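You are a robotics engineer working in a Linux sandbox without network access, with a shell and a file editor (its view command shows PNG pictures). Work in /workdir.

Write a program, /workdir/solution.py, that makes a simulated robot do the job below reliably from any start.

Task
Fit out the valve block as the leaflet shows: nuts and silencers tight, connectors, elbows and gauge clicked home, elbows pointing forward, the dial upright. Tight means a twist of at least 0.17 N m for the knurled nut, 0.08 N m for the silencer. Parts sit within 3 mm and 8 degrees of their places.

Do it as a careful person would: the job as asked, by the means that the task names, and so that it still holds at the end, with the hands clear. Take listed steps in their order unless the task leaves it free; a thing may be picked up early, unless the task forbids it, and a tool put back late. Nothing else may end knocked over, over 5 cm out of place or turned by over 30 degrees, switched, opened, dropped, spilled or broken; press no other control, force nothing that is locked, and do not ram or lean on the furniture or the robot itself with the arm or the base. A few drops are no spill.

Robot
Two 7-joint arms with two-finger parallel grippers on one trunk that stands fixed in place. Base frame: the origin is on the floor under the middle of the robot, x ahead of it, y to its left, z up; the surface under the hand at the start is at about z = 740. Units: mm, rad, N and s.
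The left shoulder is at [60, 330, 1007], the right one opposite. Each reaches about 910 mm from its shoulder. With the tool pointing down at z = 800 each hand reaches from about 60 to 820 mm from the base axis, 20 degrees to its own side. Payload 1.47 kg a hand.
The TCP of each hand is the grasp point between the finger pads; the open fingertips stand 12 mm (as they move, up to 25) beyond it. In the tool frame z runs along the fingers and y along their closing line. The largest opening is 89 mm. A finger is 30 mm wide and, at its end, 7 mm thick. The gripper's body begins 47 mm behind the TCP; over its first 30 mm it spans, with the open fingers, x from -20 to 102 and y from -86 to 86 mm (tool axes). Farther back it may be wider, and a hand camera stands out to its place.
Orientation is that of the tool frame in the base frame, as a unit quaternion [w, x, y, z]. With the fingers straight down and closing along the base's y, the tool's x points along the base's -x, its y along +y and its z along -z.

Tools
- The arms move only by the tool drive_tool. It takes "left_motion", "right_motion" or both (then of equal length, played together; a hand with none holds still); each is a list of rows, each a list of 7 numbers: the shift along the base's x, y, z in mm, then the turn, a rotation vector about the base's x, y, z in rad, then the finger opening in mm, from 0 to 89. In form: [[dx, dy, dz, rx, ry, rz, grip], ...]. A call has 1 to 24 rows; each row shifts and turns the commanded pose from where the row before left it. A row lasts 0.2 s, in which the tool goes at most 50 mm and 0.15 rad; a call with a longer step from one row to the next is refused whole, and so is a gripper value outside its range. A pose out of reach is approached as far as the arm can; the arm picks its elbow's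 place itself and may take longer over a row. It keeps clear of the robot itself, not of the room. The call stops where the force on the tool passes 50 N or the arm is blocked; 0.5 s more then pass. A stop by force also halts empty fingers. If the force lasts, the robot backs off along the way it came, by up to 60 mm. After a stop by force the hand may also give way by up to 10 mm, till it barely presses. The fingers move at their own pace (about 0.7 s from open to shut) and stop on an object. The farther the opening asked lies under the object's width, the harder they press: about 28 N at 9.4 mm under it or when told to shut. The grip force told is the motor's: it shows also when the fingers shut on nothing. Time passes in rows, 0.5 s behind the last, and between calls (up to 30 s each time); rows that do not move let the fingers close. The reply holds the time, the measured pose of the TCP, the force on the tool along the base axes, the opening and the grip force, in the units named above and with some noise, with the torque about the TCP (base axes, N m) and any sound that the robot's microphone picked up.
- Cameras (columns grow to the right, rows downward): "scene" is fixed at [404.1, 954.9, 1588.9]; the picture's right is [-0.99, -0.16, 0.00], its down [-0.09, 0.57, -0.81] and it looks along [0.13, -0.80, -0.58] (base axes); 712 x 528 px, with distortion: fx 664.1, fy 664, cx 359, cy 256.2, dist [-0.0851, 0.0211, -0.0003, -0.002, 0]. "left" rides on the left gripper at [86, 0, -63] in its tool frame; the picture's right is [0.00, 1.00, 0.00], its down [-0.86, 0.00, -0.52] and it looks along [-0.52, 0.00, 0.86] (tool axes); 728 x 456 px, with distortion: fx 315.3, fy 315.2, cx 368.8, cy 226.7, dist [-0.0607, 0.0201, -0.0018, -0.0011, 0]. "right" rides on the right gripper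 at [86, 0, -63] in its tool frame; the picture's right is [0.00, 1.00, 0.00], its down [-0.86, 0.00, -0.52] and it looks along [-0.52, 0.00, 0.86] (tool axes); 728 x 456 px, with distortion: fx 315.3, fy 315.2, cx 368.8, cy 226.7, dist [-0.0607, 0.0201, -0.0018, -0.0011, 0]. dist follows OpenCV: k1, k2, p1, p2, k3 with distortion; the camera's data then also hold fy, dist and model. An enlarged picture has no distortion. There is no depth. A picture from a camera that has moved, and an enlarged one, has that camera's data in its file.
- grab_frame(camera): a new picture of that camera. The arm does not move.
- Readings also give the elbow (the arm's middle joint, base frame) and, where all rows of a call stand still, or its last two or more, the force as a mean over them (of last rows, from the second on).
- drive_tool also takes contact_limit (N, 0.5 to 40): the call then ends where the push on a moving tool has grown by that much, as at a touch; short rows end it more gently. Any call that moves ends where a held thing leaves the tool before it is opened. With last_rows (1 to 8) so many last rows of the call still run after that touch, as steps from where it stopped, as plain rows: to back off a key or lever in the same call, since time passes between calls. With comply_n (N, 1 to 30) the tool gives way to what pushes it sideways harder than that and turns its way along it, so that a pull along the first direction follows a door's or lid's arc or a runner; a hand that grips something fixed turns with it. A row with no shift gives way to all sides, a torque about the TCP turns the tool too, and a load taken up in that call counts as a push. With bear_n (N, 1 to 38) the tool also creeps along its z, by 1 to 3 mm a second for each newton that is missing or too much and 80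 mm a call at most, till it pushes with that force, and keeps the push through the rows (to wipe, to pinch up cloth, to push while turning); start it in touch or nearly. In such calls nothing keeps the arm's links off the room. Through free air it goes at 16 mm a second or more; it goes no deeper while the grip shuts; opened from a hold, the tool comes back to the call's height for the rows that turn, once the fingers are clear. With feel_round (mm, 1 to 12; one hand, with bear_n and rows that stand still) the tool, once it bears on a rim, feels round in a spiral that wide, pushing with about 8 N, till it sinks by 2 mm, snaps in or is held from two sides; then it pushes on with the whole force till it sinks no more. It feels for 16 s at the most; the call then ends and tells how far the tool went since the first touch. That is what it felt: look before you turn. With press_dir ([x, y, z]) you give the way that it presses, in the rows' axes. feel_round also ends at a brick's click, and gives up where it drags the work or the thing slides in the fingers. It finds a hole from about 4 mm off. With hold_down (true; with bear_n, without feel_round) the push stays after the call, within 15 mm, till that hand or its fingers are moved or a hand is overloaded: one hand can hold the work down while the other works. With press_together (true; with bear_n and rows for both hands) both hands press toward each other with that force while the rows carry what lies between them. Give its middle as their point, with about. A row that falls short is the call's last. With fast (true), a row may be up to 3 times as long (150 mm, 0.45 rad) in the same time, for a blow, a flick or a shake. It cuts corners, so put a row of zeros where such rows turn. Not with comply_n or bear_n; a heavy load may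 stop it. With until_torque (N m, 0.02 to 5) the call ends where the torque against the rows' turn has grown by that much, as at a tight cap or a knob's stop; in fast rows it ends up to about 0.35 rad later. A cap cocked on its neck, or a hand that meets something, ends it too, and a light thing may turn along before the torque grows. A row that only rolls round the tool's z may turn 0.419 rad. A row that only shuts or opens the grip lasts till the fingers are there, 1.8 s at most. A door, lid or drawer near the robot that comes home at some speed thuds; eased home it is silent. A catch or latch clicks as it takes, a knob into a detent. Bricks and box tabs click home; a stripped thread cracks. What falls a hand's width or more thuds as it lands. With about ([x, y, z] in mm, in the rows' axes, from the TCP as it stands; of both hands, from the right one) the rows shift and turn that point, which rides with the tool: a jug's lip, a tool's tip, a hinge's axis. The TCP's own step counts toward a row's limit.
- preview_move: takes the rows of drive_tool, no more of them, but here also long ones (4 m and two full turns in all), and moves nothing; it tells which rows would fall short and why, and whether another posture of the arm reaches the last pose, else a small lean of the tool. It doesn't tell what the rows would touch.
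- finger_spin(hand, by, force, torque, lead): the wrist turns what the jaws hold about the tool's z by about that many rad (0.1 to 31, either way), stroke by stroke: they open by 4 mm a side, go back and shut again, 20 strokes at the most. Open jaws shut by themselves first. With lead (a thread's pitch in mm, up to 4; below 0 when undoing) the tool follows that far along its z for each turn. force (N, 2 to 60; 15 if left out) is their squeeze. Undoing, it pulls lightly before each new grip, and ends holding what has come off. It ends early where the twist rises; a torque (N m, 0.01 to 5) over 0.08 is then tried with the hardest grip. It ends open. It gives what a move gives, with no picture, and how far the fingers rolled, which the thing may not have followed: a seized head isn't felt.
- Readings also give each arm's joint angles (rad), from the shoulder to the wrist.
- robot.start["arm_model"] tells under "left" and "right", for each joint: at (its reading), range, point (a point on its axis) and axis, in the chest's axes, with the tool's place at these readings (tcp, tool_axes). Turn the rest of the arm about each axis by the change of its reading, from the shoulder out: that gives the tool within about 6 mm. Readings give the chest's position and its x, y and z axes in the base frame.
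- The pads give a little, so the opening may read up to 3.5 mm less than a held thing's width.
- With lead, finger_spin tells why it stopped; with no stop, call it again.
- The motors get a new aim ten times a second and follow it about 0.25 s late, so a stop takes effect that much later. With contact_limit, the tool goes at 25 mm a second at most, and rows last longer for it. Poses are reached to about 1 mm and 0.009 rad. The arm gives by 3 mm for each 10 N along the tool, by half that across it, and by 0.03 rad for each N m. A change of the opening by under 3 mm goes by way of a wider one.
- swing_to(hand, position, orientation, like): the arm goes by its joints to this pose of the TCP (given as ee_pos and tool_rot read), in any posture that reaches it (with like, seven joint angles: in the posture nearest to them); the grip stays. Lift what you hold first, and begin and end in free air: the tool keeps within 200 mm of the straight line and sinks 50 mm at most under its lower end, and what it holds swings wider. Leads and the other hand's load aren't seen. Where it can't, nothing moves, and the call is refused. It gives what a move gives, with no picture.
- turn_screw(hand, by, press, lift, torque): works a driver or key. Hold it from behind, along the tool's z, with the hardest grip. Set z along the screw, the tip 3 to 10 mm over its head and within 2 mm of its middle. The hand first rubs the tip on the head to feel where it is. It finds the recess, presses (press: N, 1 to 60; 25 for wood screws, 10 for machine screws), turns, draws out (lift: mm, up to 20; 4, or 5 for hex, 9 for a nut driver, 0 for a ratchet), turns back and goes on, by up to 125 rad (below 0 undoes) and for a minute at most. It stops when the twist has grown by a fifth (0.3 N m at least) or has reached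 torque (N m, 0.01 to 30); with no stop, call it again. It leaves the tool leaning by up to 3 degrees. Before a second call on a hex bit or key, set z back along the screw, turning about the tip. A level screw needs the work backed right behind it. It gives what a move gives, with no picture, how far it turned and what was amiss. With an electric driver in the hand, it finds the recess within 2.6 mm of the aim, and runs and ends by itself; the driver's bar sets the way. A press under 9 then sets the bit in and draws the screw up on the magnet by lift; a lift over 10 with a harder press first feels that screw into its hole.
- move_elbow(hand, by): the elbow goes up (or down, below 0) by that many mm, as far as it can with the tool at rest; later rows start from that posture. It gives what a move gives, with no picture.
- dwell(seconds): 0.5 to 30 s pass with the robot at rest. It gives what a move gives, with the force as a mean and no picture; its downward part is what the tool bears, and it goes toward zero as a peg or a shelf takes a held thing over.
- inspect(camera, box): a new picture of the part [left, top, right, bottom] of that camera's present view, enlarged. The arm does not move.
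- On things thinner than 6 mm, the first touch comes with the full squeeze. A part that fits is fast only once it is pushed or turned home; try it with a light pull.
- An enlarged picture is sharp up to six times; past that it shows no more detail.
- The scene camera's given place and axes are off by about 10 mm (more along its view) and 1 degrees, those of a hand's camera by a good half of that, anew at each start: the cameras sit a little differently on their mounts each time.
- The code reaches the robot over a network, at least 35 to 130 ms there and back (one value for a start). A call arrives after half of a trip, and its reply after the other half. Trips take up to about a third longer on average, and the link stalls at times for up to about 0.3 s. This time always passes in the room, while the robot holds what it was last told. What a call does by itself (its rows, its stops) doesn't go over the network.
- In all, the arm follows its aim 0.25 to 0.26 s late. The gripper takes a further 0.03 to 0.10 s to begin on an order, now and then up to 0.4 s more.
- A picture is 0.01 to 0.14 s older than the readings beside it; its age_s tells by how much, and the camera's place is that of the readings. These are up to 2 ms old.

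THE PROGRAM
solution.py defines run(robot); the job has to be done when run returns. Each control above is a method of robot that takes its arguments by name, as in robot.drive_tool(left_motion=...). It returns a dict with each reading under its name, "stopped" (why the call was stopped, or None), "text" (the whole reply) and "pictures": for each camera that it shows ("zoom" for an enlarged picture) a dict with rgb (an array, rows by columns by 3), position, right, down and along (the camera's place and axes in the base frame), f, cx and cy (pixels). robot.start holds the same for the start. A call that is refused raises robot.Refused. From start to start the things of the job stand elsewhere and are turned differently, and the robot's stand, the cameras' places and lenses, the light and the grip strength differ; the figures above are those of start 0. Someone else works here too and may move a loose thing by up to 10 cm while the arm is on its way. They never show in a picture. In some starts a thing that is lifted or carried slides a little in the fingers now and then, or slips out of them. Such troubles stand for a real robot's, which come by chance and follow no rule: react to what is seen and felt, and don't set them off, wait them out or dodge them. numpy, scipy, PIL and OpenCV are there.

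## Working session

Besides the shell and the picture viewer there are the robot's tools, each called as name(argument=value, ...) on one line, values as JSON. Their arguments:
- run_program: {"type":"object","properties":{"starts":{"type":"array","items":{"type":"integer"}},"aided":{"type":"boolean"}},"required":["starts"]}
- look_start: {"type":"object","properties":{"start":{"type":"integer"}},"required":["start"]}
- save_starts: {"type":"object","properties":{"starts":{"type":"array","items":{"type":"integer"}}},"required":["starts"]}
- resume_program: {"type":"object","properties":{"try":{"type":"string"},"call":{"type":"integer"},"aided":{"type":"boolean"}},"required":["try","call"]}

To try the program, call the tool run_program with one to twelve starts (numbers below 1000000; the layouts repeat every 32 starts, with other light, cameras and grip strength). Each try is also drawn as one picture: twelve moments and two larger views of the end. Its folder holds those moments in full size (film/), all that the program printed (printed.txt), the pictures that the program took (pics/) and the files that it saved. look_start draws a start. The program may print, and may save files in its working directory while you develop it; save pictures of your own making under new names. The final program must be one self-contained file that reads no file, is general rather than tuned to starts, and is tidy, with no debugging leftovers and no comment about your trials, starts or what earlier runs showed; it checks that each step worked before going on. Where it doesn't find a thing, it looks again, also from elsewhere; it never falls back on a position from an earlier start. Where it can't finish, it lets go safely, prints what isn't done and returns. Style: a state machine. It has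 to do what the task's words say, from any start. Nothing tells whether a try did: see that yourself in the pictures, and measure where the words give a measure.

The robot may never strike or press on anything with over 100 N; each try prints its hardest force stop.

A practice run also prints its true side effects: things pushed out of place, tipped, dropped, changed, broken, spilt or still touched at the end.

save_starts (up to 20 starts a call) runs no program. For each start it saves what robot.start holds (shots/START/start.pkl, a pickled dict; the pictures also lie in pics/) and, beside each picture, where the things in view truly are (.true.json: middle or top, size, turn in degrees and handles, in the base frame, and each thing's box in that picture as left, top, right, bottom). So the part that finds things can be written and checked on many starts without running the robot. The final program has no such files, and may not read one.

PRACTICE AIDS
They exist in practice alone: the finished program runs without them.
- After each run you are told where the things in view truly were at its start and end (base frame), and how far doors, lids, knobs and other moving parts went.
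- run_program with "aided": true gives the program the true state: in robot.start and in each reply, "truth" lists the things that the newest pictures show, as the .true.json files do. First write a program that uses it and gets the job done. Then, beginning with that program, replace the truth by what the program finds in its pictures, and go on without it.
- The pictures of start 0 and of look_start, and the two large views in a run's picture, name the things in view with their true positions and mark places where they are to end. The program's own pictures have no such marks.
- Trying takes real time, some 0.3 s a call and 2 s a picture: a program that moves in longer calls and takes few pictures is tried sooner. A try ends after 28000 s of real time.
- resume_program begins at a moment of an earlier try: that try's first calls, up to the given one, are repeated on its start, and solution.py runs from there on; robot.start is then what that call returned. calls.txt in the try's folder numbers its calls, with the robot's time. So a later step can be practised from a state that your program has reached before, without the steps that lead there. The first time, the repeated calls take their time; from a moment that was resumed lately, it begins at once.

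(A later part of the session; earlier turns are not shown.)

View /workdir/tmp/m.png

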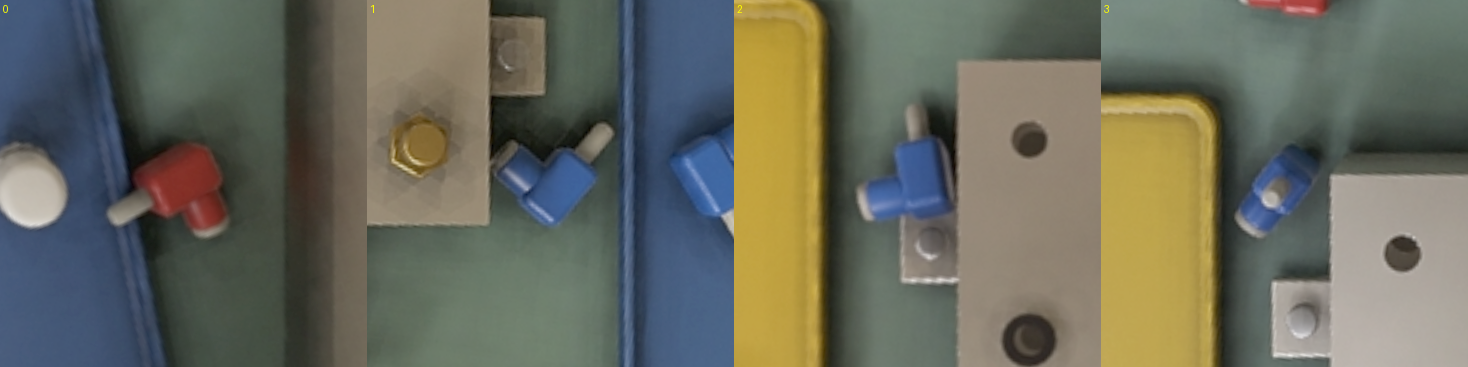

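```bash
cd /workdir; ls; wc -l src/*; cat build.sh; cat src/p_job.py
```

```text
__pycache__
build.sh
data
log.txt
mont.py
pics
runs
shots
solution.py
src
start0
tmp
    98 src/a_head.py
    84 src/b_shape.py
    70 src/c_models.py
    33 src/c_parts.py
   112 src/c_zkinds.py
    63 src/d_hand.py
    70 src/e_view.py
   149 src/f_colour.py
   136 src/g_edges.py
    38 src/h_calib.py
    62 src/h_layout.py
    69 src/i_chain.py
    65 src/j_room.py
   118 src/k_arm.py
   209 src/l_find.py
   106 src/l_world.py
   204 src/m_pilot.py
   197 src/n_plan.py
   116 src/o_scout.py
   276 src/p_job.py
    61 src/xdev.py
  2336 total
#!/bin/sh
cd /workdir
cat src/[a-w]_*.py > solution.py
if [ "$1" != final ]; then
  echo "STATES='$(grep -oP '^    def \K\w+(?=\(self\):)' src/p_job.py | grep -vxE 'run|arm|load|height|check_hold|holds_fast|let_go' | tr '\n' ' ')'.split()" >> solution.py
  cat src/xdev.py >> solution.py
  [ -n "$1" ] && echo "$1" >> solution.py
fi
python -c "import solution" && wc -l solution.py
# ------------------------------------------------------------------------------------ the job

PATIENCE = 24           # moves and setbacks at one seat, after which it is left


def turned_spread(tool, shifts, turns):
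    """The covariance of errors along and about the tool's axes."""
    axes = np.kron(np.eye(2), tool[:3, :3])
    return axes @ np.diag(np.r_[shifts, turns] ** 2) @ axes.T


class Job:
    """The state machine. Each state is a method that gives the next state, or raises Setback."""

    def __init__(self, robot):
        self.world = World()
        self.pilot = Pilot(robot, self.world)
        self.scout = Scout(self.world, self.pilot)
        self.planner = Planner(self.world, self.pilot)
        self.seats, self.seat = [], None
        self.part, self.views, self.move = None, [], None
        self.held = None            # the part's pose in the tool frame, while it is in the hand
        self.goal = None            # where it is to go, as last seen
        self.misses = 0             # tries at that goal
        self.trail = []             # where the part in work has been
        self.trouble = []           # where parts could not be taken
        self.effort = collections.Counter()

    def run(self):
        state = self.survey
        while state:
            try:
                state = state()
            except Setback as setback:
                print(f"{self.seat or 'survey'}: {setback}")
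                self.effort[self.seat] += 1
                state = self.recover if self.effort[self.seat] < PATIENCE + 6 else None

    @property
    def arm(self):
        return self.move.arm

    @property
    def load(self):
        return None if self.held is None else apply(self.held, self.part.kind.tips)

    @property
    def height(self):
        """Of the part in the hand, over its goal."""
        return (self.arm.pose @ self.held)[2, 3] - self.goal[2, 3]

    def tool_at(self, height):
        """The tool's pose that has the part in the hand so high over its goal."""
        return raised(self.goal, height) @ inverse(self.held)

    def check_hold(self):
        if self.arm.opening < 2.5:
            raise Setback("the part slipped out of the fingers")

    # Finding a part and taking it.

    def survey(self):
        self.scout.survey()
        self.seats = leaflet_steps(self.scout.read_leaflet())
        return self.choose

    def choose(self):
        """Takes up the next seat, with the part in work or else the leftmost that gave no trouble."""
        self.seat = next((seat for seat in self.seats if not seat.part and self.effort[seat] < PATIENCE
                          and (not seat.carrier or seat.carrier.part)), None)
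        if not self.seat:
            return self.finish
        self.effort[self.seat] += 1
        parts = self.world.loose(self.seat.kind)
        if not parts:
            return self.search
        self.part = min(parts, key=lambda part: (sum(norm(part.heart - place) < 15 for place in self.trouble),
                                                 all(norm(part.heart - place) > 40 for place in self.trail[-1:]),
                                                 -part.heart[1]))
        return self.examine

    def search(self):
        self.scout.search(self.seat.kind, self.trail[:-4:-1])
        if not self.world.loose(self.seat.kind):
            raise Setback("no such part is in sight")
        return self.choose

    def examine(self):
        """Measures the part from close by, and plans its move."""
        place = self.part.heart
        self.trail = [place]
        self.views = self.scout.close_views(place, 2 if self.part.kind.holes or not self.part.level else 1)
        self.part = self.world.update(self.views, place, 70, self.part) if self.views else self.part
        if not self.part:
            self.scout.search(self.seat.kind, self.trail)
            raise Setback("the part is not where it was")
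        self.move = self.planner.plan(self.part, self.seat)
        if not self.move:
            self.trouble.append(place)
            raise Setback("there is no way to take the part")
        return self.approach

    def approach(self):
        """Brings the open fingers over the part, and makes sure that it is still there."""
        part, move = self.part, self.move
        tool = part.pose @ move.tool
        self.arm.set_grip(move.width + 2 * move.gaps[0])
        self.pilot.come_over(self.arm, tool)
        self.pilot.glide(self.arm, raised(tool, self.world.headroom(tool, self.arm.grip)))
        view, others = self.arm.picture(part.heart, 80), self.world.items(without=[part])
        again = sharpen(part.kind, part.pose, part.level, [Evidence(view, others)], others)
        apart, turned = difference(part.kind, again.pose, part.pose)
        if not again.likely or apart > 3 or turned > 0.2:
            raise Setback("the part does not lie as it did")
        part.pose = sharpen(part.kind, again.pose, part.level, [Evidence(v, others) for v in [view] + self.views], others).pose
        return self.grasp

    def grasp(self):
        part, move, arm = self.part, self.move, self.arm
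        tool = part.pose @ move.tool
        self.pilot.glide(arm, raised(tool, arm.aim[2, 3] - tool[2, 3]), 0.5)
        if arm.drive(tool, 5, contact_limit=5):
            self.trouble.append(part.heart)
            raise Setback("a finger met something on the way down")
        arm.set_grip(0)
        if not -4 < arm.opening - move.width < 1.5:
            arm.set_grip(move.width + 2 * move.gaps[0])
            self.trouble.append(part.heart)
            raise Setback("the fingers did not close on the part as they should")
        self.world.parts.remove(part)
        self.held = shift(*apply(inverse(arm.pose), tool[:3, 3]) * (1, 0, 1)) @ inverse(move.tool)
        self.goal, self.misses = move.goal, 0
        self.pilot.leave(arm, self.load, move.draw)
        return self.carry

    # Bringing it to its goal.

    def carry(self):
        self.check_hold()
        self.trail += [(self.trail[-1] + self.goal[:3, 3]) / 2]
        self.pilot.come_over(self.arm, self.tool_at(self.move.entry), self.load)
        self.check_hold()
        self.trail += [self.goal[:3, 3]]
        self.pilot.glide(self.arm, self.tool_at(self.move.entry + 15))
        return self.aim

    def aim(self):
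        """Measures, in one picture, how the part sits in the fingers and where its goal is."""
        arm, move, shape = self.arm, self.move, self.part.kind.shape
        self.check_hold()
        view = arm.picture((apply(arm.pose @ self.held, shape.centre) + self.goal[:3, 3]) / 2, 120)
        fingers = (finger_shape(move.width), view.tool)
        fit = fit_edges(shape, view.tool @ self.held, [view], (2, 1.3, 0.8, 0.5, 0.3),
                        turned_spread(view.tool, (1.5, 0.5, 0.5), (0.004, 0.02, 0.02)), 300, [fingers], True)
        if fit.support < 0.5:
            raise Setback("the part does not sit in the fingers as it should")
        self.held = inverse(view.tool) @ fit.pose
        if move.purpose != "ground":
            blockers = [fingers, (shape, fit.pose)] + [part.item for part in self.world.parts]
            carrier = move.purpose == "fit" and self.seat.carrier
            shape, pose = carrier.part.item if carrier and self.seat.joint == "click" else (FIXTURE, HERE)
            spread = (1, 1, 0.3, 0.001, 0.001, 0.002 if shape is FIXTURE else 0.03)
            fit = fit_edges(shape, pose, [view], (1.5, 1, 0.6, 0.4), spread, 1500 if shape is FIXTURE else 300,
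                            [item for item in blockers if item[1] is not pose])
            self.goal = fit.pose @ inverse(pose) @ move.goal
        return self.lower

    def lower(self):
        """Lets the part down till it touches, and feels for the hole if it stays on the rim."""
        arm, move = self.arm, self.move
        self.pilot.glide(arm, self.tool_at(move.entry + 3), 0.4)
        arm.heard = ""
        arm.drive(self.tool_at(-2), 2, contact_limit=4)
        self.check_hold()
        if move.purpose == "ground":
            return self.release
        joint = self.seat.joint if move.purpose == "fit" else "slide"
        if self.height > (move.entry - 0.5 if joint == "screw" else 1.5) and not arm.heard:
            arm.press(2, 20 if joint == "click" else 9, feel_round=4)
        if joint != "screw" and self.height > 2.5:
            raise Setback("the part does not go in")
        return {"slide": self.release, "click": self.click, "screw": self.screw}[joint]

    def click(self):
        """Pushes till the part is heard to snap in."""
        pushes = [30, 20, 12]
        while not self.arm.heard.endswith("snap"):
            if not pushes:
                raise Setback("the part does not click home")
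            self.arm.press(5, pushes.pop())
        return self.release

    def screw(self):
        """Starts the thread without letting go."""
        arm = self.arm
        axis, start = (arm.pose @ self.held)[:3, 3], arm.pose
        arm.through([nudge(start, np.r_[0, 0, 0, -angle * Z], axis) for angle in np.arange(1, 19) * 0.14], bear_n=5)
        return self.tighten

    def tighten(self):
        arm, seat = self.arm, self.seat
        hold = seat.kind.holds[0]
        height = self.height
        self.let_go()
        upright = align(arm.pose[:3, 2], -Z) @ arm.pose
        tool = frame(upright[:3, :3], self.goal[:3, 3] + (hold.middle[2] - hold.depths[0] + fingertip(hold.width)) * Z)
        for portion in range(7):
            self.pilot.glide(arm, raised(tool, max(height - 2 * portion - 1, 2.5)), 0.6)
            text = arm.spin(12, seat.torque)
            if "rose" in text:
                return self.check
        raise Setback("the part does not get tight")

    def let_go(self):
        self.part.pose = self.arm.pose @ self.held
        self.world.parts.append(self.part)
        self.held = None
        self.arm.set_grip(self.move.width + 2 * self.move.gaps[1])

    def release(self):
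        self.let_go()
        if self.move.purpose == "fit":
            return self.check
        self.part.level = True
        self.pilot.leave(self.arm)
        return self.choose

    def check(self):
        """Sees that the part sits where it belongs."""
        part, seat = self.part, self.seat
        part.pose = self.goal
        self.pilot.leave(self.arm)
        self.arm.set_grip(WIDEST)
        view, others = self.arm.picture(part.heart, 110), self.world.items(without=[part])
        fit = fit_edges(part.kind.shape, self.goal, [view], (3, 2, 1.3, 0.8, 0.5), (0.3, 0.3, 3, 0.003, 0.003, 0.15), 300, others)
        apart, turned = difference(part.kind, fit.pose, frame(seat.pose[:3, :3], self.goal[:3, 3]))
        print("check", seat, fit.support, apart, turned, fit.pose[:3, 3] - seat.pose[:3, 3])
        if fit.support < 0.5 or apart > 2.5 or turned > 0.12:
            raise Setback("the part does not sit as it should")
        part.seat, seat.part = seat, part
        part.pose = seat.place @ turn(heading((inverse(seat.place) @ fit.pose)[:3, 0]) * Z)
        self.trail = []
        return self.choose

    # Setbacks, and the end.

    def recover(self):
        """Gets the hand into free air, and goes on from what it holds."""
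        if not self.seats:
            return self.survey
        if self.held is not None and self.arm.opening < 2.5:
            self.held = None
            self.pilot.leave(self.arm)
            self.scout.search(self.seat.kind, self.trail[:-4:-1])
        if self.held is None:
            for arm in self.pilot.arms:
                self.pilot.leave(arm)
            return self.choose
        self.misses += 1
        if self.misses > 3:
            self.arm.drive(raised(self.arm.pose, -150), 10, contact_limit=3)
            self.let_go()
            return self.recover
        self.pilot.leave(self.arm, self.load, self.move.entry)
        return self.carry

    def finish(self):
        for arm in self.pilot.arms:
            self.pilot.park(arm)
        for seat in self.seats:
            if not seat.part:
                print(f"Not done: {seat}.")


def run(robot):
    Job(robot).run()
```

```bash
cd /workdir; cat src/k_arm.py src/m_pilot.py
```

```text
# ---------------------------------------------------------------------------------- the arms

MIDDLE_OF_REACH = (570, -140)       # the search for the block begins round this point of the base frame


class Setback(Exception):
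    """A step did not work out, and the state machine has to take stock."""


class Arm:
    """One arm: what it last reported, what it was last told, and its plain moves."""

    def __init__(self, robot, hand):
        self.robot, self.hand = robot, hand
        self.side = 1 if hand == "left" else -1
        self.lens, self.tint = robot.start["pictures"][hand], None
        self.heard, self.grip = "", WIDEST
        self.note(robot.start)
        self.camera = inverse(self.reading) @ camera_pose(self.lens)
        self.set_stand(inverse(shift(*MIDDLE_OF_REACH, BLOCK_OVER_FLOOR)), HERE)

    def set_stand(self, base, mount, drift=(0, 0, 0)):
        """Sets the robot's base frame, how the camera sits against its given pose, and how the tool's readings are off."""
        self.base, self.mount, self.origin = base, mount, base @ shift(*drift)
        self.aim, start = self.pose, self.robot.start
        chest = frame(np.array(start["chest axes"]).T, start["chest position"])
        self.chain = Chain(start["arm_model"][self.hand], base @ chest, self.side)

    @property
    def pose(self):
        return self.origin @ self.reading

    def note(self, reply):
        """Takes in a reply. Gives why the call was stopped, or None."""
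        w, x, y, z = reply[self.hand + "_tool_rot"]
        self.reading = frame(Rotation.from_quat([x, y, z, w]).as_matrix(), reply[self.hand + "_ee_pos"])
        self.joints = np.array(reply[self.hand + "_joint angles"])
        self.opening = reply[self.hand + "_width"]
        self.heard += " ".join(re.findall(r"heard: .*", reply.get("text", "")))
        return reply.get("stopped")

    def rows(self, steps, **options):
        """Plays rows of a shift and a turn, with the grip as last set. Gives why they were stopped, or None."""
        for done in range(0, len(steps), 24):
            batch = np.array(steps[done:done + 24])
            motion = np.c_[(batch.reshape(-1, 3) @ self.base[:3, :3]).reshape(-1, 6), np.full(len(batch), self.grip)]
            stopped = self.note(self.robot.drive_tool(**{self.hand + "_motion": motion.tolist()}, **options))
            for step in batch:
                self.aim = nudge(self.aim, step, self.aim[:3, 3])
            if stopped or "bear_n" in options:
                self.aim = self.pose
            if stopped:
                return stopped
        return None

    def rest(self, count, **options):
        return self.rows(np.zeros((count, 6)), **options)

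    def press(self, count, force, **options):
        """Bears straight down for some rows."""
        return self.rest(count, bear_n=force, press_dir=(-Z @ self.base[:3, :3]).tolist(), **options)

        self.grip = min(opening, WIDEST)
        return self.rest(1)

    def drive(self, poses, stride, **options):
        """Goes straight to a pose, or from pose to pose, in rows no longer than stride."""
        steps, stops = [], [self.aim, *np.reshape(poses, (-1, 4, 4))]
        for start, end in zip(stops, stops[1:]):
            way = np.concatenate([end[:3, 3] - start[:3, 3], turn_of(end @ inverse(start))])
            count = int(max(norm(way[:3]) / stride, norm(way[3:]) / 0.145)) + 1
            steps += [way / count] * count
        return self.rows(steps, **options)

    def spin(self, angle, torque):
        """Screws on what stands between the fingers. Gives the robot's report."""
        reply = self.robot.finger_spin(hand=self.hand, by=angle, force=15, torque=torque, lead=1.0)
        self.note(reply)
        self.aim, self.grip = self.pose, self.opening
        return reply["text"]

    def swing(self, pose, joints, splits=2):
        """Goes to a pose by the joints; by halves where the robot refuses the whole way."""
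        told = inverse(self.origin) @ pose
        x, y, z, w = Rotation.from_matrix(told[:3, :3]).as_quat().tolist()
        try:
            stopped = self.note(self.robot.swing_to(hand=self.hand, position=told[:3, 3].tolist(),
                                                    orientation=[w, x, y, z], like=joints.tolist()))
        except self.robot.Refused as refusal:
            if not splits or np.abs(joints - self.joints).max() < 0.3:
                raise Setback(f"the {self.hand} arm cannot go there: {refusal}") from refusal
            middle = (self.joints + joints) / 2
            self.swing(self.chain.tool_poses(middle[None])[0], middle, splits - 1)
            self.swing(pose, joints, splits - 1)
            return
        self.aim = self.pose if stopped else pose
        if stopped:
            raise Setback(f"the {self.hand} arm was {stopped}")

    def picture(self, target, span):
        """An enlarged picture, about span mm high, round a point."""
        size = np.array(self.lens["rgb"].shape[1::-1])
        seen = apply(inverse(self.pose @ self.camera @ self.mount), target)
        half = size * np.clip(span * self.lens["f"] / seen[2] / size[1], 1 / 6, 1) / 2
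        middle = np.clip(seen[:2] / seen[2] * self.lens["f"] + (self.lens["cx"], self.lens["cy"]), half, size - half)
        reply = self.robot.inspect(camera=self.hand, box=[*(middle - half).tolist(), *(middle + half).tolist()])
        self.note(reply)
        return View(reply["pictures"]["zoom"], self)

    def first_picture(self):
        """The start picture, rid of its distortion."""
        f, cx, cy = (self.lens[key] for key in ("f", "cx", "cy"))
        matrix = np.array([[f, 0, cx], [0, f, cy], [0, 0, 1]], float)
        rgb = cv2.undistort(self.lens["rgb"], matrix, np.array(self.lens.get("dist", np.zeros(5)), float))
        return View({**self.lens, "rgb": rgb}, self)


# ---------------------------------------------------------------------------- getting around

TRAVEL_Z = BENCH_Z + 165
SWIVELS = (0.0, 0.35, -0.35, 0.7)
HAND_BALLS = np.array([(0, 0, -20, 65), (0, 0, -120, 60), (85, 0, -80, 35)])


def viewing_poses(target, distances):
    """Poses of the tool, from all sides, at which its camera has a point in view."""
    poses = []
    for yaw, lean in itertools.product(np.arange(12) * math.pi / 6 - 0.15, (0, 0.27, 0.54)):
        tool = turn(yaw * Z) @ turn(lean * Y) @ DOWN
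        camera = tool @ CAMERA_IN_TOOL
        for below, distance in itertools.product((-0.25, 0, 0.25), distances):
            line = camera[:3, :3] @ (0, math.sin(below), math.cos(below))
            poses.append(shift(*(target - distance * line - camera[:3, 3])) @ tool)
    return np.array(poses)


def robot_balls(arm, joints):
    """Centres and radii of balls that cover an arm and its hand, for many postures."""
    centres = np.hstack([arm.chain.balls(joints), spread_out(arm.chain.tool_poses(joints), HAND_BALLS[:, :3])])
    return centres, np.concatenate([ARM_BALLS[:, 4], HAND_BALLS[:, 3]])


class Pilot:
    """Takes the arms from place to place without touching anything. One works while the other is parked."""

    def __init__(self, robot, world):
        self.world = world
        self.arms = [Arm(robot, "right"), Arm(robot, "left")]

    def other(self, arm):
        return self.arms[arm is self.arms[0]]

    @staticmethod
    def parking_pose(arm):
        return shift(*(arm.chain.shoulder + (210, 20 + 50 * arm.side, 75))) @ turn(0.8 * arm.side * Z) @ DOWN

    def parked(self):
        return {arm: arm.chain.solve(self.parking_pose(arm)[None])[0] for arm in self.arms}

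    def arm_room(self, arm, joints):
        """How far the arm stays from the wall, the leaflet, what is on the bench, its camera and the parked arm."""
        centres, radii = robot_balls(arm, joints)
        links, sizes = centres[:, :-3], radii[:-3]
        room = np.minimum(distance_to(self.world.tall(), links), links[..., 2] + 8 - self.world.overview().at(links, 48))
        own = norm(links[:, :12] - centres[:, -1:]) - sizes[:12] - radii[-1]
        others, other_sizes = robot_balls(self.other(arm), self.parked[self.other(arm)])
        apart = norm(centres[:, 6::2, None] - others[:, 7::2]) - radii[6::2, None] - other_sizes[7::2] - 15
        return np.min([(room - sizes).min(1), own.min(1), apart.min((1, 2))], 0)

    def postures(self, arm, poses):
        """Postures for poses of the tool, and which of them the arm can take clear of the room."""
        joints, found = np.zeros((len(poses), 7)), np.zeros(len(poses), bool)
        open_cases = np.flatnonzero(norm(poses[:, :3, 3] - 290 * poses[:, :3, 2] - arm.chain.shoulder) < 760)
        for swivel in SWIVELS:
            if len(open_cases):
                joints[open_cases], reached = arm.chain.solve(poses[open_cases], swivel)
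                found[open_cases] = reached & (self.arm_room(arm, joints[open_cases]) > 14)
                open_cases = open_cases[reached & ~found[open_cases]]
        return joints, found

    def free_air(self, poses, opening, load=None):
        """How much room the hand and the points of its load have to spare, at each of some poses."""
        points = hand_points(round(opening))
        points = spread_out(poses, points if load is None else np.vstack([points, load]))
        return np.minimum(points[..., 2] - self.world.overview().at(points, 12) - 12,
                          distance_to(self.world.tall(), points) - 6).min(1)

    def way_is_free(self, arm, start, end, load):
        """Whether a move by the joints has room to spare, or at least loses none that it began with."""
        joints = np.linspace(start, end, int(np.abs(end - start).max() / 0.04) + 3)
        room = np.minimum(self.arm_room(arm, joints) - 8, self.free_air(arm.chain.tool_poses(joints), arm.opening, load))
        return room[1:].min() > min(0, room[0] - 1) and room[-1] > 0

    def above(self, arm, pose, heights, load=None, opening=None):
        """A pose in free air over another, as (pose, joints), or None. It leans where the arm is too short."""
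        inward = unit(np.cross(Z, arm.chain.shoulder - pose[:3, 3]))
        poses = np.array([nudge(pose, np.r_[height * Z, lean * inward], pose[:3, 3])
                          for lean in (0, 0.06, 0.13, 0.22, 0.33) for height in heights])
        poses = poses[self.free_air(poses, arm.opening if opening is None else opening, load) > 2]
        joints, found = self.postures(arm, poses)
        return (poses[found][0], joints[found][0]) if found.any() else None

    def route(self, arm, pose, joints, load):
        """The stops of a free way to a pose, or None."""
        hubs = np.array([shift(*(arm.chain.shoulder + (300, -100 * arm.side, 0))) @ turn(1.57 * arm.side * k * Z) @ DOWN
                         for k in (1, 2, 3)])
        up, down = (self.above(arm, end, [max(TRAVEL_Z - end[2, 3], 40)], load) for end in (arm.pose, pose))
        stops = [stop for stop in ((arm.pose, arm.joints), up, *zip(hubs, self.postures(arm, hubs)[0]), down,
                                   (pose, joints)) if stop]
        ways = {0: []}
        for _ in range(4):
            for start, end in itertools.product(list(ways), range(len(stops) - 1, 0, -1)):
                if end not in ways and self.way_is_free(arm, stops[start][1], stops[end][1], load):
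                    ways[end] = ways[start] + [stops[end]]
                    if end == len(stops) - 1:
                        return ways[end]
        return None

    def travel(self, arm, pose, load=None):
        """Brings the tool from free air to a pose in free air."""
        self.park(self.other(arm))
        self.follow_route(arm, pose, load)

    def follow_route(self, arm, pose, load=None):
        joints, found = self.postures(arm, pose[None])
        stops = self.route(arm, pose, joints[0], load) if found[0] else None
        if stops is None:
            raise Setback(f"no free way for the {arm.hand} arm")
        for stop in stops:
            arm.swing(*stop)

    def come_over(self, arm, pose, load=None):
        """Brings the tool to the lowest place in free air over a pose."""
        stop = self.above(arm, pose, np.arange(20, 200, 12), load)
        if not stop:
            raise Setback(f"the {arm.hand} arm has no room there")
        self.travel(arm, stop[0], load)

    def lift(self, arm, load=None):
        """Goes straight up from among the things."""
        rise = self.world.headroom(arm.pose, arm.opening, load)
        if rise and arm.drive(raised(arm.aim, rise), 6, contact_limit=15) and arm.opening > 2.5:
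            raise Setback(f"the {arm.hand} hand is caught")

    def leave(self, arm, load=None):
        """Goes up from among the things, and on into free air."""
        if self.free_air(arm.pose[None], arm.opening, load)[0] < 0:
            self.lift(arm, load)
            stop = self.above(arm, arm.pose, np.arange(5, 200, 12), load)
            if stop:
                arm.swing(*stop)

    def low_ways(self, arm, pose, joints, load):
        """Ways to a pose that keep close over the things, those first from which a load would fall least."""
        relief, opening, middle = self.world.relief(), round(arm.opening), load.mean(0)
        points = np.vstack([load, pad_points(opening)[::2], body_points(opening)])
        start, end = apply(arm.aim, middle), apply(pose, middle)
        length = norm((end - start)[:2])
        shares = np.linspace(0, 1, int(max(length / 10, np.abs(joints - arm.joints).max() / 0.08)) + 2)[:, None]
        ways = []
        for (begin, finish), bulge in itertools.product(((0, 1), (0.35, 1), (0, 0.65)), (0, 0.15, -0.15, 0.35, -0.35)):
            poses = arm.chain.tool_poses(arm.joints + (joints - arm.joints) * np.clip((shares - begin) / (finish - begin), 0, 1))
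            track = start + shares * (end - start) + np.sin(math.pi * shares) * bulge * np.cross(Z, end - start)
            poses[:, :3, 3] = track * (1, 1, 0) - poses[:, :3, :3] @ middle
            places = spread_out(poses, points)
            needed = (relief.at(places, 7.5) - places[..., 2]).max(1) + 10
            heights = (needed - np.maximum(np.abs(shares - shares.T) - shares[1], 0) * (length + 50)).max(1)
            poses[:, 2, 3] += heights
            falls = heights + places[:, :len(load), 2].min(1) - BENCH_Z
            near_edge = np.clip((-180 - track[:, 0]) / 30, 0, 9)
            if falls.max() < 200:
                ways.append((((falls + 15) * (1 + near_edge)).mean() * (1 + 2.5 * bulge ** 2) + begin - finish, poses))
        return [poses for _, poses in sorted(ways, key=lambda way: way[0])]

    def carry(self, arm, pose, load):
        """Takes a load to a pose, slowly and low over the bench where the arm has room for that."""
        joints, found = self.postures(arm, pose[None])
        for poses in self.low_ways(arm, pose, joints[0], load)[:6] if found[0] else ():
            postures, fine = self.postures(arm, poses[::2])
            if fine.all() and np.abs(np.diff([arm.joints, *postures, joints[0]], axis=0)).max() < 1.0:
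                stopped = arm.drive([*poses, pose], 16)
                if stopped:
                    raise Setback(f"the {arm.hand} arm was {stopped}")
                return
        self.leave(arm, load)
        self.come_over(arm, pose, load)

    def park(self, arm):
        if norm((arm.aim - self.parking_pose(arm))[:3, 3]) > 10:
            self.follow_route(arm, self.parking_pose(arm))

    def glide(self, arm, pose, within=9.0):
        """A short, exact move by the joints, repeated until the tool stands within a tolerance."""
        joints, found = self.postures(arm, pose[None])
        if not found[0] or np.abs(joints[0] - arm.joints).max() > 1.3:
            raise Setback(f"the {arm.hand} arm does not reach")
        arm.swing(pose, joints[0])
        for share in (0.0, 0.7, 0.7):
            if norm((arm.pose - pose)[:2, 3]) > within:
                arm.swing(shift(*share * (arm.aim - arm.pose)[:3, 3]) @ pose, joints[0])
        arm.aim = pose

    def look(self, arm, target, span, distances, cost):
        """A picture of a point from the reachable place that costs least. None if there is none."""
        if arm.grip < WIDEST:
            arm.set_grip(WIDEST)
        poses = viewing_poses(target, distances)
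        poses = poses[np.argsort(cost(poses @ CAMERA_IN_TOOL))[:150]]
        poses = poses[self.free_air(poses, arm.opening) > 2]
        joints, found = self.postures(arm, poses)
        costs = cost(poses @ CAMERA_IN_TOOL) + 0.1 * norm(joints - arm.joints)
        for k in sorted(np.flatnonzero(found), key=costs.__getitem__)[:3]:
            try:
                self.travel(arm, poses[k])
            except Setback:
                continue
            return arm.picture(target, span)
        return None
```

```bash
cd /workdir; cat src/n_plan.py
```

```text
# ---------------------------------------------------------------------------- planning a move

TILTS = np.radians(np.arange(-165, 181, 15))
GAPS = ((6.0, 4.5, 0.0), (4.0, 3.0, 0.25), (2.5, 1.5, 0.7))     # of each pad from the part and from others, and the cost
STEEPEST = math.radians(62)
STAGING_SPOTS = ([(RACK_X, y, RACK_TOP) for y in (22, -22, 67, -67, 112, -117)]
                 + [(-88, y, BENCH_Z) for y in (0, 60, -60, 120, -120)])


class Grips:
    """All ways to grip a kind of part: the tool's poses in the part's frame, and the pads' distances."""

    def __init__(self, kind):
        rows = []
        for rank, hold in enumerate(kind.holds):
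            pads = pad_points(hold.width + 1.5)
            for tilt, depth, side in itertools.product(TILTS, hold.depths, (0, 5, -5, 10, -10)):
                in_pad = turn(tilt * Y) @ shift(side, 0, depth - fingertip(hold.width))
                tools = shift(*hold.middle) @ np.array(hold.turns) @ in_pad
                free = distance_to([(kind.shape, HERE)], spread_out(tools[:1 if len(tools) > 12 else None], pads)).min(1) > 0
                cost = 0.003 * side ** 2 + 0.07 * (hold.depths[0] - depth) + 0.1 * rank * (1 + rank)
                rows += [(tool, hold.width, cost) for tool in tools[np.resize(free, len(tools))]]
        self.tools, self.widths, self.costs = map(np.array, zip(*rows))
        self.axial = (self.tools[:, 2, 2] < -0.999) & (self.widths >= min(14, kind.holds[0].width))


grips_of = functools.lru_cache(None)(Grips)


@dataclass
class Move:
    """A plan to take a part and set it down."""
    arm: Arm
    grip: int               # its place in the kind's Grips
    tool: np.ndarray        # the tool's pose in the part's frame
    width: float            # between the pads
    gaps: tuple             # of each pad from the part, before taking it and after letting it go
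    goal: np.ndarray        # the part's pose in the end
    purpose: str            # "fit", "hole" or "ground"
    entry: float            # how far over its goal the part may first touch


def lean_costs(tools, askew_limit=0.42):
    """What it costs that tools are not upright; infinite where they cannot come straight down round a part."""
    lean, askew = np.arccos(np.clip(-tools[..., 2, 2], -1, 1)), np.abs(tools[..., 2, 1])
    return np.where((lean < STEEPEST) & (askew < askew_limit), lean + lean ** 4 + 4 * askew ** 2 + askew, np.inf)


def finger_gaps(tools, widths, relief, own=None):
    """For poses of the tool: the row of GAPS with which the hand has room to open, or -1. own: the part's relief."""
    rows = np.full(len(tools), -1)
    for width in np.unique(widths):
        left = np.flatnonzero(widths == width)
        left = left[relief.clears(spread_out(tools[left], pad_points(width)), 1.5, 1.0)]
        for row, (gap, margin, _) in enumerate(GAPS):
            pads = spread_out(tools[left], pad_points(width + 2 * gap))
            free = relief.clears(pads, margin, 1.0)
            if own:
                free &= own.clears(pads, 1.0, 0.5)
            free[free] = relief.clears(spread_out(tools[left[free]], body_points(width + 2 * gap)), 7.5, 5)
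            rows[left[free]], left = row, left[~free]
    return rows


def spun(pose, yaws):
    """A pose, turned by each of some angles about the upright line through its origin."""
    return [nudge(pose, np.r_[0, 0, 0, yaw * Z], pose[:3, 3]) for yaw in yaws]


class Planner:
    """Chooses the arm, the grip and the place for the next move of a part."""

    def __init__(self, world, pilot):
        self.world, self.pilot = world, pilot

    def reaches(self, arm, tools, hover):
        """At which poses the arm can work, and stand some way above."""
        joints, found = self.pilot.postures(arm, tools)
        if found.any():
            upper, fine = self.pilot.postures(arm, raised(tools[found], hover))
            found[found] = fine & (np.abs(upper - joints[found]).max(1) < 0.6)
        return joints, found

    def picks(self, part, allowed, relief):
        """The ways to take a part with some of its grips, as rows of arm, grip, row of GAPS and cost."""
        grips = grips_of(part.kind)
        costs = grips.costs + lean_costs(part.pose @ grips.tools)
        chosen = np.flatnonzero(allowed & np.isfinite(costs))
        own = Relief([part.item], part.heart, 70, 1.0, -999)
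        gaps = finger_gaps(part.pose @ grips.tools[chosen], grips.widths[chosen], relief, own)
        chosen, gaps = chosen[gaps >= 0], gaps[gaps >= 0]
        costs = costs[chosen] + np.array(GAPS)[gaps, 2]
        rows = []
        for index, arm in enumerate(self.pilot.arms):
            for batch in np.array_split(np.argsort(costs), len(costs) // 250 + 1):
                joints, found = self.reaches(arm, part.pose @ grips.tools[chosen[batch]], 42)
                effort = 0.02 * norm(joints - arm.joints) + 0.3 * (np.abs(joints[:, 6]) > 2.7)
                rows += np.column_stack([np.full(len(batch), index), chosen[batch], gaps[batch],
                                         costs[batch] + effort])[found].tolist()
                if sum(row[0] == index for row in rows) > 400:
                    break
        return np.reshape(rows, (-1, 4))

    def moves(self, kind, picks, goals, goal_costs, entry, purpose, relief, askew_limit=0.1):
        """Pairings of a pick with a goal that the hand has room and reach for: the cheapest, then ever others."""
        grips, goals = grips_of(kind), np.reshape(goals, (-1, 4, 4))
        arms, chosen, gaps = picks[:, :3].astype(int).T
        tools = np.float32(goals) @ np.float32(grips.tools[chosen, None])
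        costs = picks[:, 3:] + goal_costs + lean_costs(tools, askew_limit)
        order = np.argsort(costs, None)[:min(np.isfinite(costs).sum(), 6000)]
        used = np.zeros(len(goals), bool)
        for batch in np.array_split(order, len(order) // 300 + 1):
            pick, goal = np.unravel_index(batch[~used[batch % max(len(goals), 1)]], costs.shape)
            rows = finger_gaps(tools[pick, goal], grips.widths[chosen[pick]], relief)
            totals = np.where(rows < 0, np.inf, costs[pick, goal] + 0.5 * np.array(GAPS)[rows, 2])
            for index, arm in enumerate(self.pilot.arms):
                mine = np.flatnonzero((arms[pick] == index) & (rows >= 0))
                joints, found = self.reaches(arm, np.float64(tools[pick[mine], goal[mine]]), entry + 18)
                totals[mine] += np.where(found, 0.06 * np.abs(joints[:, 6]) + 0.3 * (np.abs(joints[:, 6]) > 2.7), np.inf)
            for best in np.argsort(totals)[:np.isfinite(totals).sum()]:
                if not used[goal[best]]:
                    grip, pose = chosen[pick[best]], goals[goal[best]]
                    yield Move(self.pilot.arms[arms[pick[best]]], grip, grips.tools[grip], grips.widths[grip],
                               (GAPS[gaps[pick[best]]][0], GAPS[rows[best]][0]), pose, purpose, entry)
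                    used |= (norm((goals - pose)[:, :3, 3]) < 35) & (goals[:, :3, 2] @ pose[:3, 2] > 0.7)

    def to_seat(self, part, seat, relief):
        """A move straight to the seat, with the fingers along the part's axis. A slight lean lengthens the reach."""
        kind = part.kind
        picks = self.picks(part, grips_of(kind).axial, relief)
        on_rack = part.pose[2, 2] > 0.99 and part.pose[2, 3] > RACK_TOP - 2
        for lean in (0, 0.025, 0.05) if on_rack else (0,):
            goals = [nudge(goal, np.r_[0, 0, 0, 0, -lean, 0], goal[:3, 3] + seat.entry / 2 * Z)
                     for goal in spun(seat.place, np.arange(0, 6.28, kind.period or math.pi / 12))]
            for move in self.moves(kind, picks, goals, 0.0, seat.entry, "fit", relief):
                return move
        return None

    @staticmethod
    def free_spots(part, spots, relief):
        """Those of some spots that have room for a part, the roomiest first, with their costs."""
        free = []
        for rank, spot in enumerate(spots):
            rings = [rod(radius, 0, 0)[:24] + spot for radius in part.kind.shape.radius * np.array([0, 0.5, 1, 1.6, 2.2])]
            blocked = relief.at(np.array(rings), 7.5).max(1) > spot[2] + 1.5
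            if not blocked[:3].any() and norm((part.heart - spot)[:2]) > 15:
                free.append((0.02 * rank + 0.3 * (spot[2] < RACK_TOP) + 0.2 * blocked.sum(), spot))
        return sorted(free)[:4]

    def into_holes(self, part, picks, relief):
        """Moves that stand a part with its stem in a hole of the rack. It may be let go a little short."""
        holes = [(RACK_X, y, RACK_TOP) for radius in part.kind.holes for y, bore in RACK_HOLES if bore == radius]
        rows = [(goal, cost + 0.06 * short) for cost, spot in self.free_spots(part, holes, relief) for short in (0, 2, 4)
                for goal in spun(raised(shift(*spot), short), np.arange(12) * math.pi / 6)]
        return self.moves(part.kind, picks, [row[0] for row in rows], np.array([row[1] for row in rows]),
                          -part.kind.tips[:, 2].min(), "hole", relief)

    def onto_spots(self, part, picks, relief, rests, askew_limit=0.1):
        """Moves to a free spot, where the part is to stand or lie in one of some ways."""
        kind = part.kind
        rests = [shift(*(depth_below(kind, rest[None, :3, :3]) * Z - apply(rest, kind.heart))) @ rest for rest in rests]
        rows = [(pose @ rest, cost) for cost, spot in self.free_spots(part, STAGING_SPOTS, relief)
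                for pose in spun(shift(*spot), np.arange(12) * math.pi / 6) for rest in rests]
        return self.moves(kind, picks, [row[0] for row in rows], np.array([row[1] for row in rows]), 3.0, "ground",
                          relief, askew_limit)

    def towards_seat(self, part, seat, relief, stops):
        """The first move of a way to the seat with so many stops at most: lying down, then upright."""
        move = self.to_seat(part, seat, relief)
        if move or not stops:
            return move
        picks = self.picks(part, True, relief)
        upright = self.into_holes(part, picks, relief) if part.kind.holes else self.onto_spots(part, picks, relief, [UPRIGHT])
        for left, moves in enumerate((upright, self.onto_spots(part, picks, relief, part.kind.sides))[:stops]):
            for move in itertools.islice(moves, 4):
                settled = raised(move.goal, (RACK_TOP - move.goal[2, 3]) * (move.purpose == "hole"))
                if self.towards_seat(Part(part.kind, settled), seat, relief, left):
                    return move
        return None

    def aside(self, part, relief, picks=None):
        """A move to a free spot that does not tilt the part."""
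        picks = self.picks(part, True, relief) if picks is None else picks
        return next(self.onto_spots(part, picks, relief, [frame(part.pose[:3, :3])], 0.45), None)

    def put_down(self, part, move):
        """Another goal for a part that was taken with a move: any free spot."""
        picks, relief = np.array([[self.pilot.arms.index(move.arm), move.grip, 0, 0]]), self.world.relief()
        rests = part.kind.sides if part.kind.holes else [UPRIGHT]
        return next(self.onto_spots(part, picks, relief, rests), None) or self.aside(part, relief, picks)

    def plan(self, part, seat):
        """The next move that brings a part nearer to a seat, or None."""
        relief = self.world.relief(without=[part])
        return self.towards_seat(part, seat, relief, 2) or self.aside(part, relief)
```

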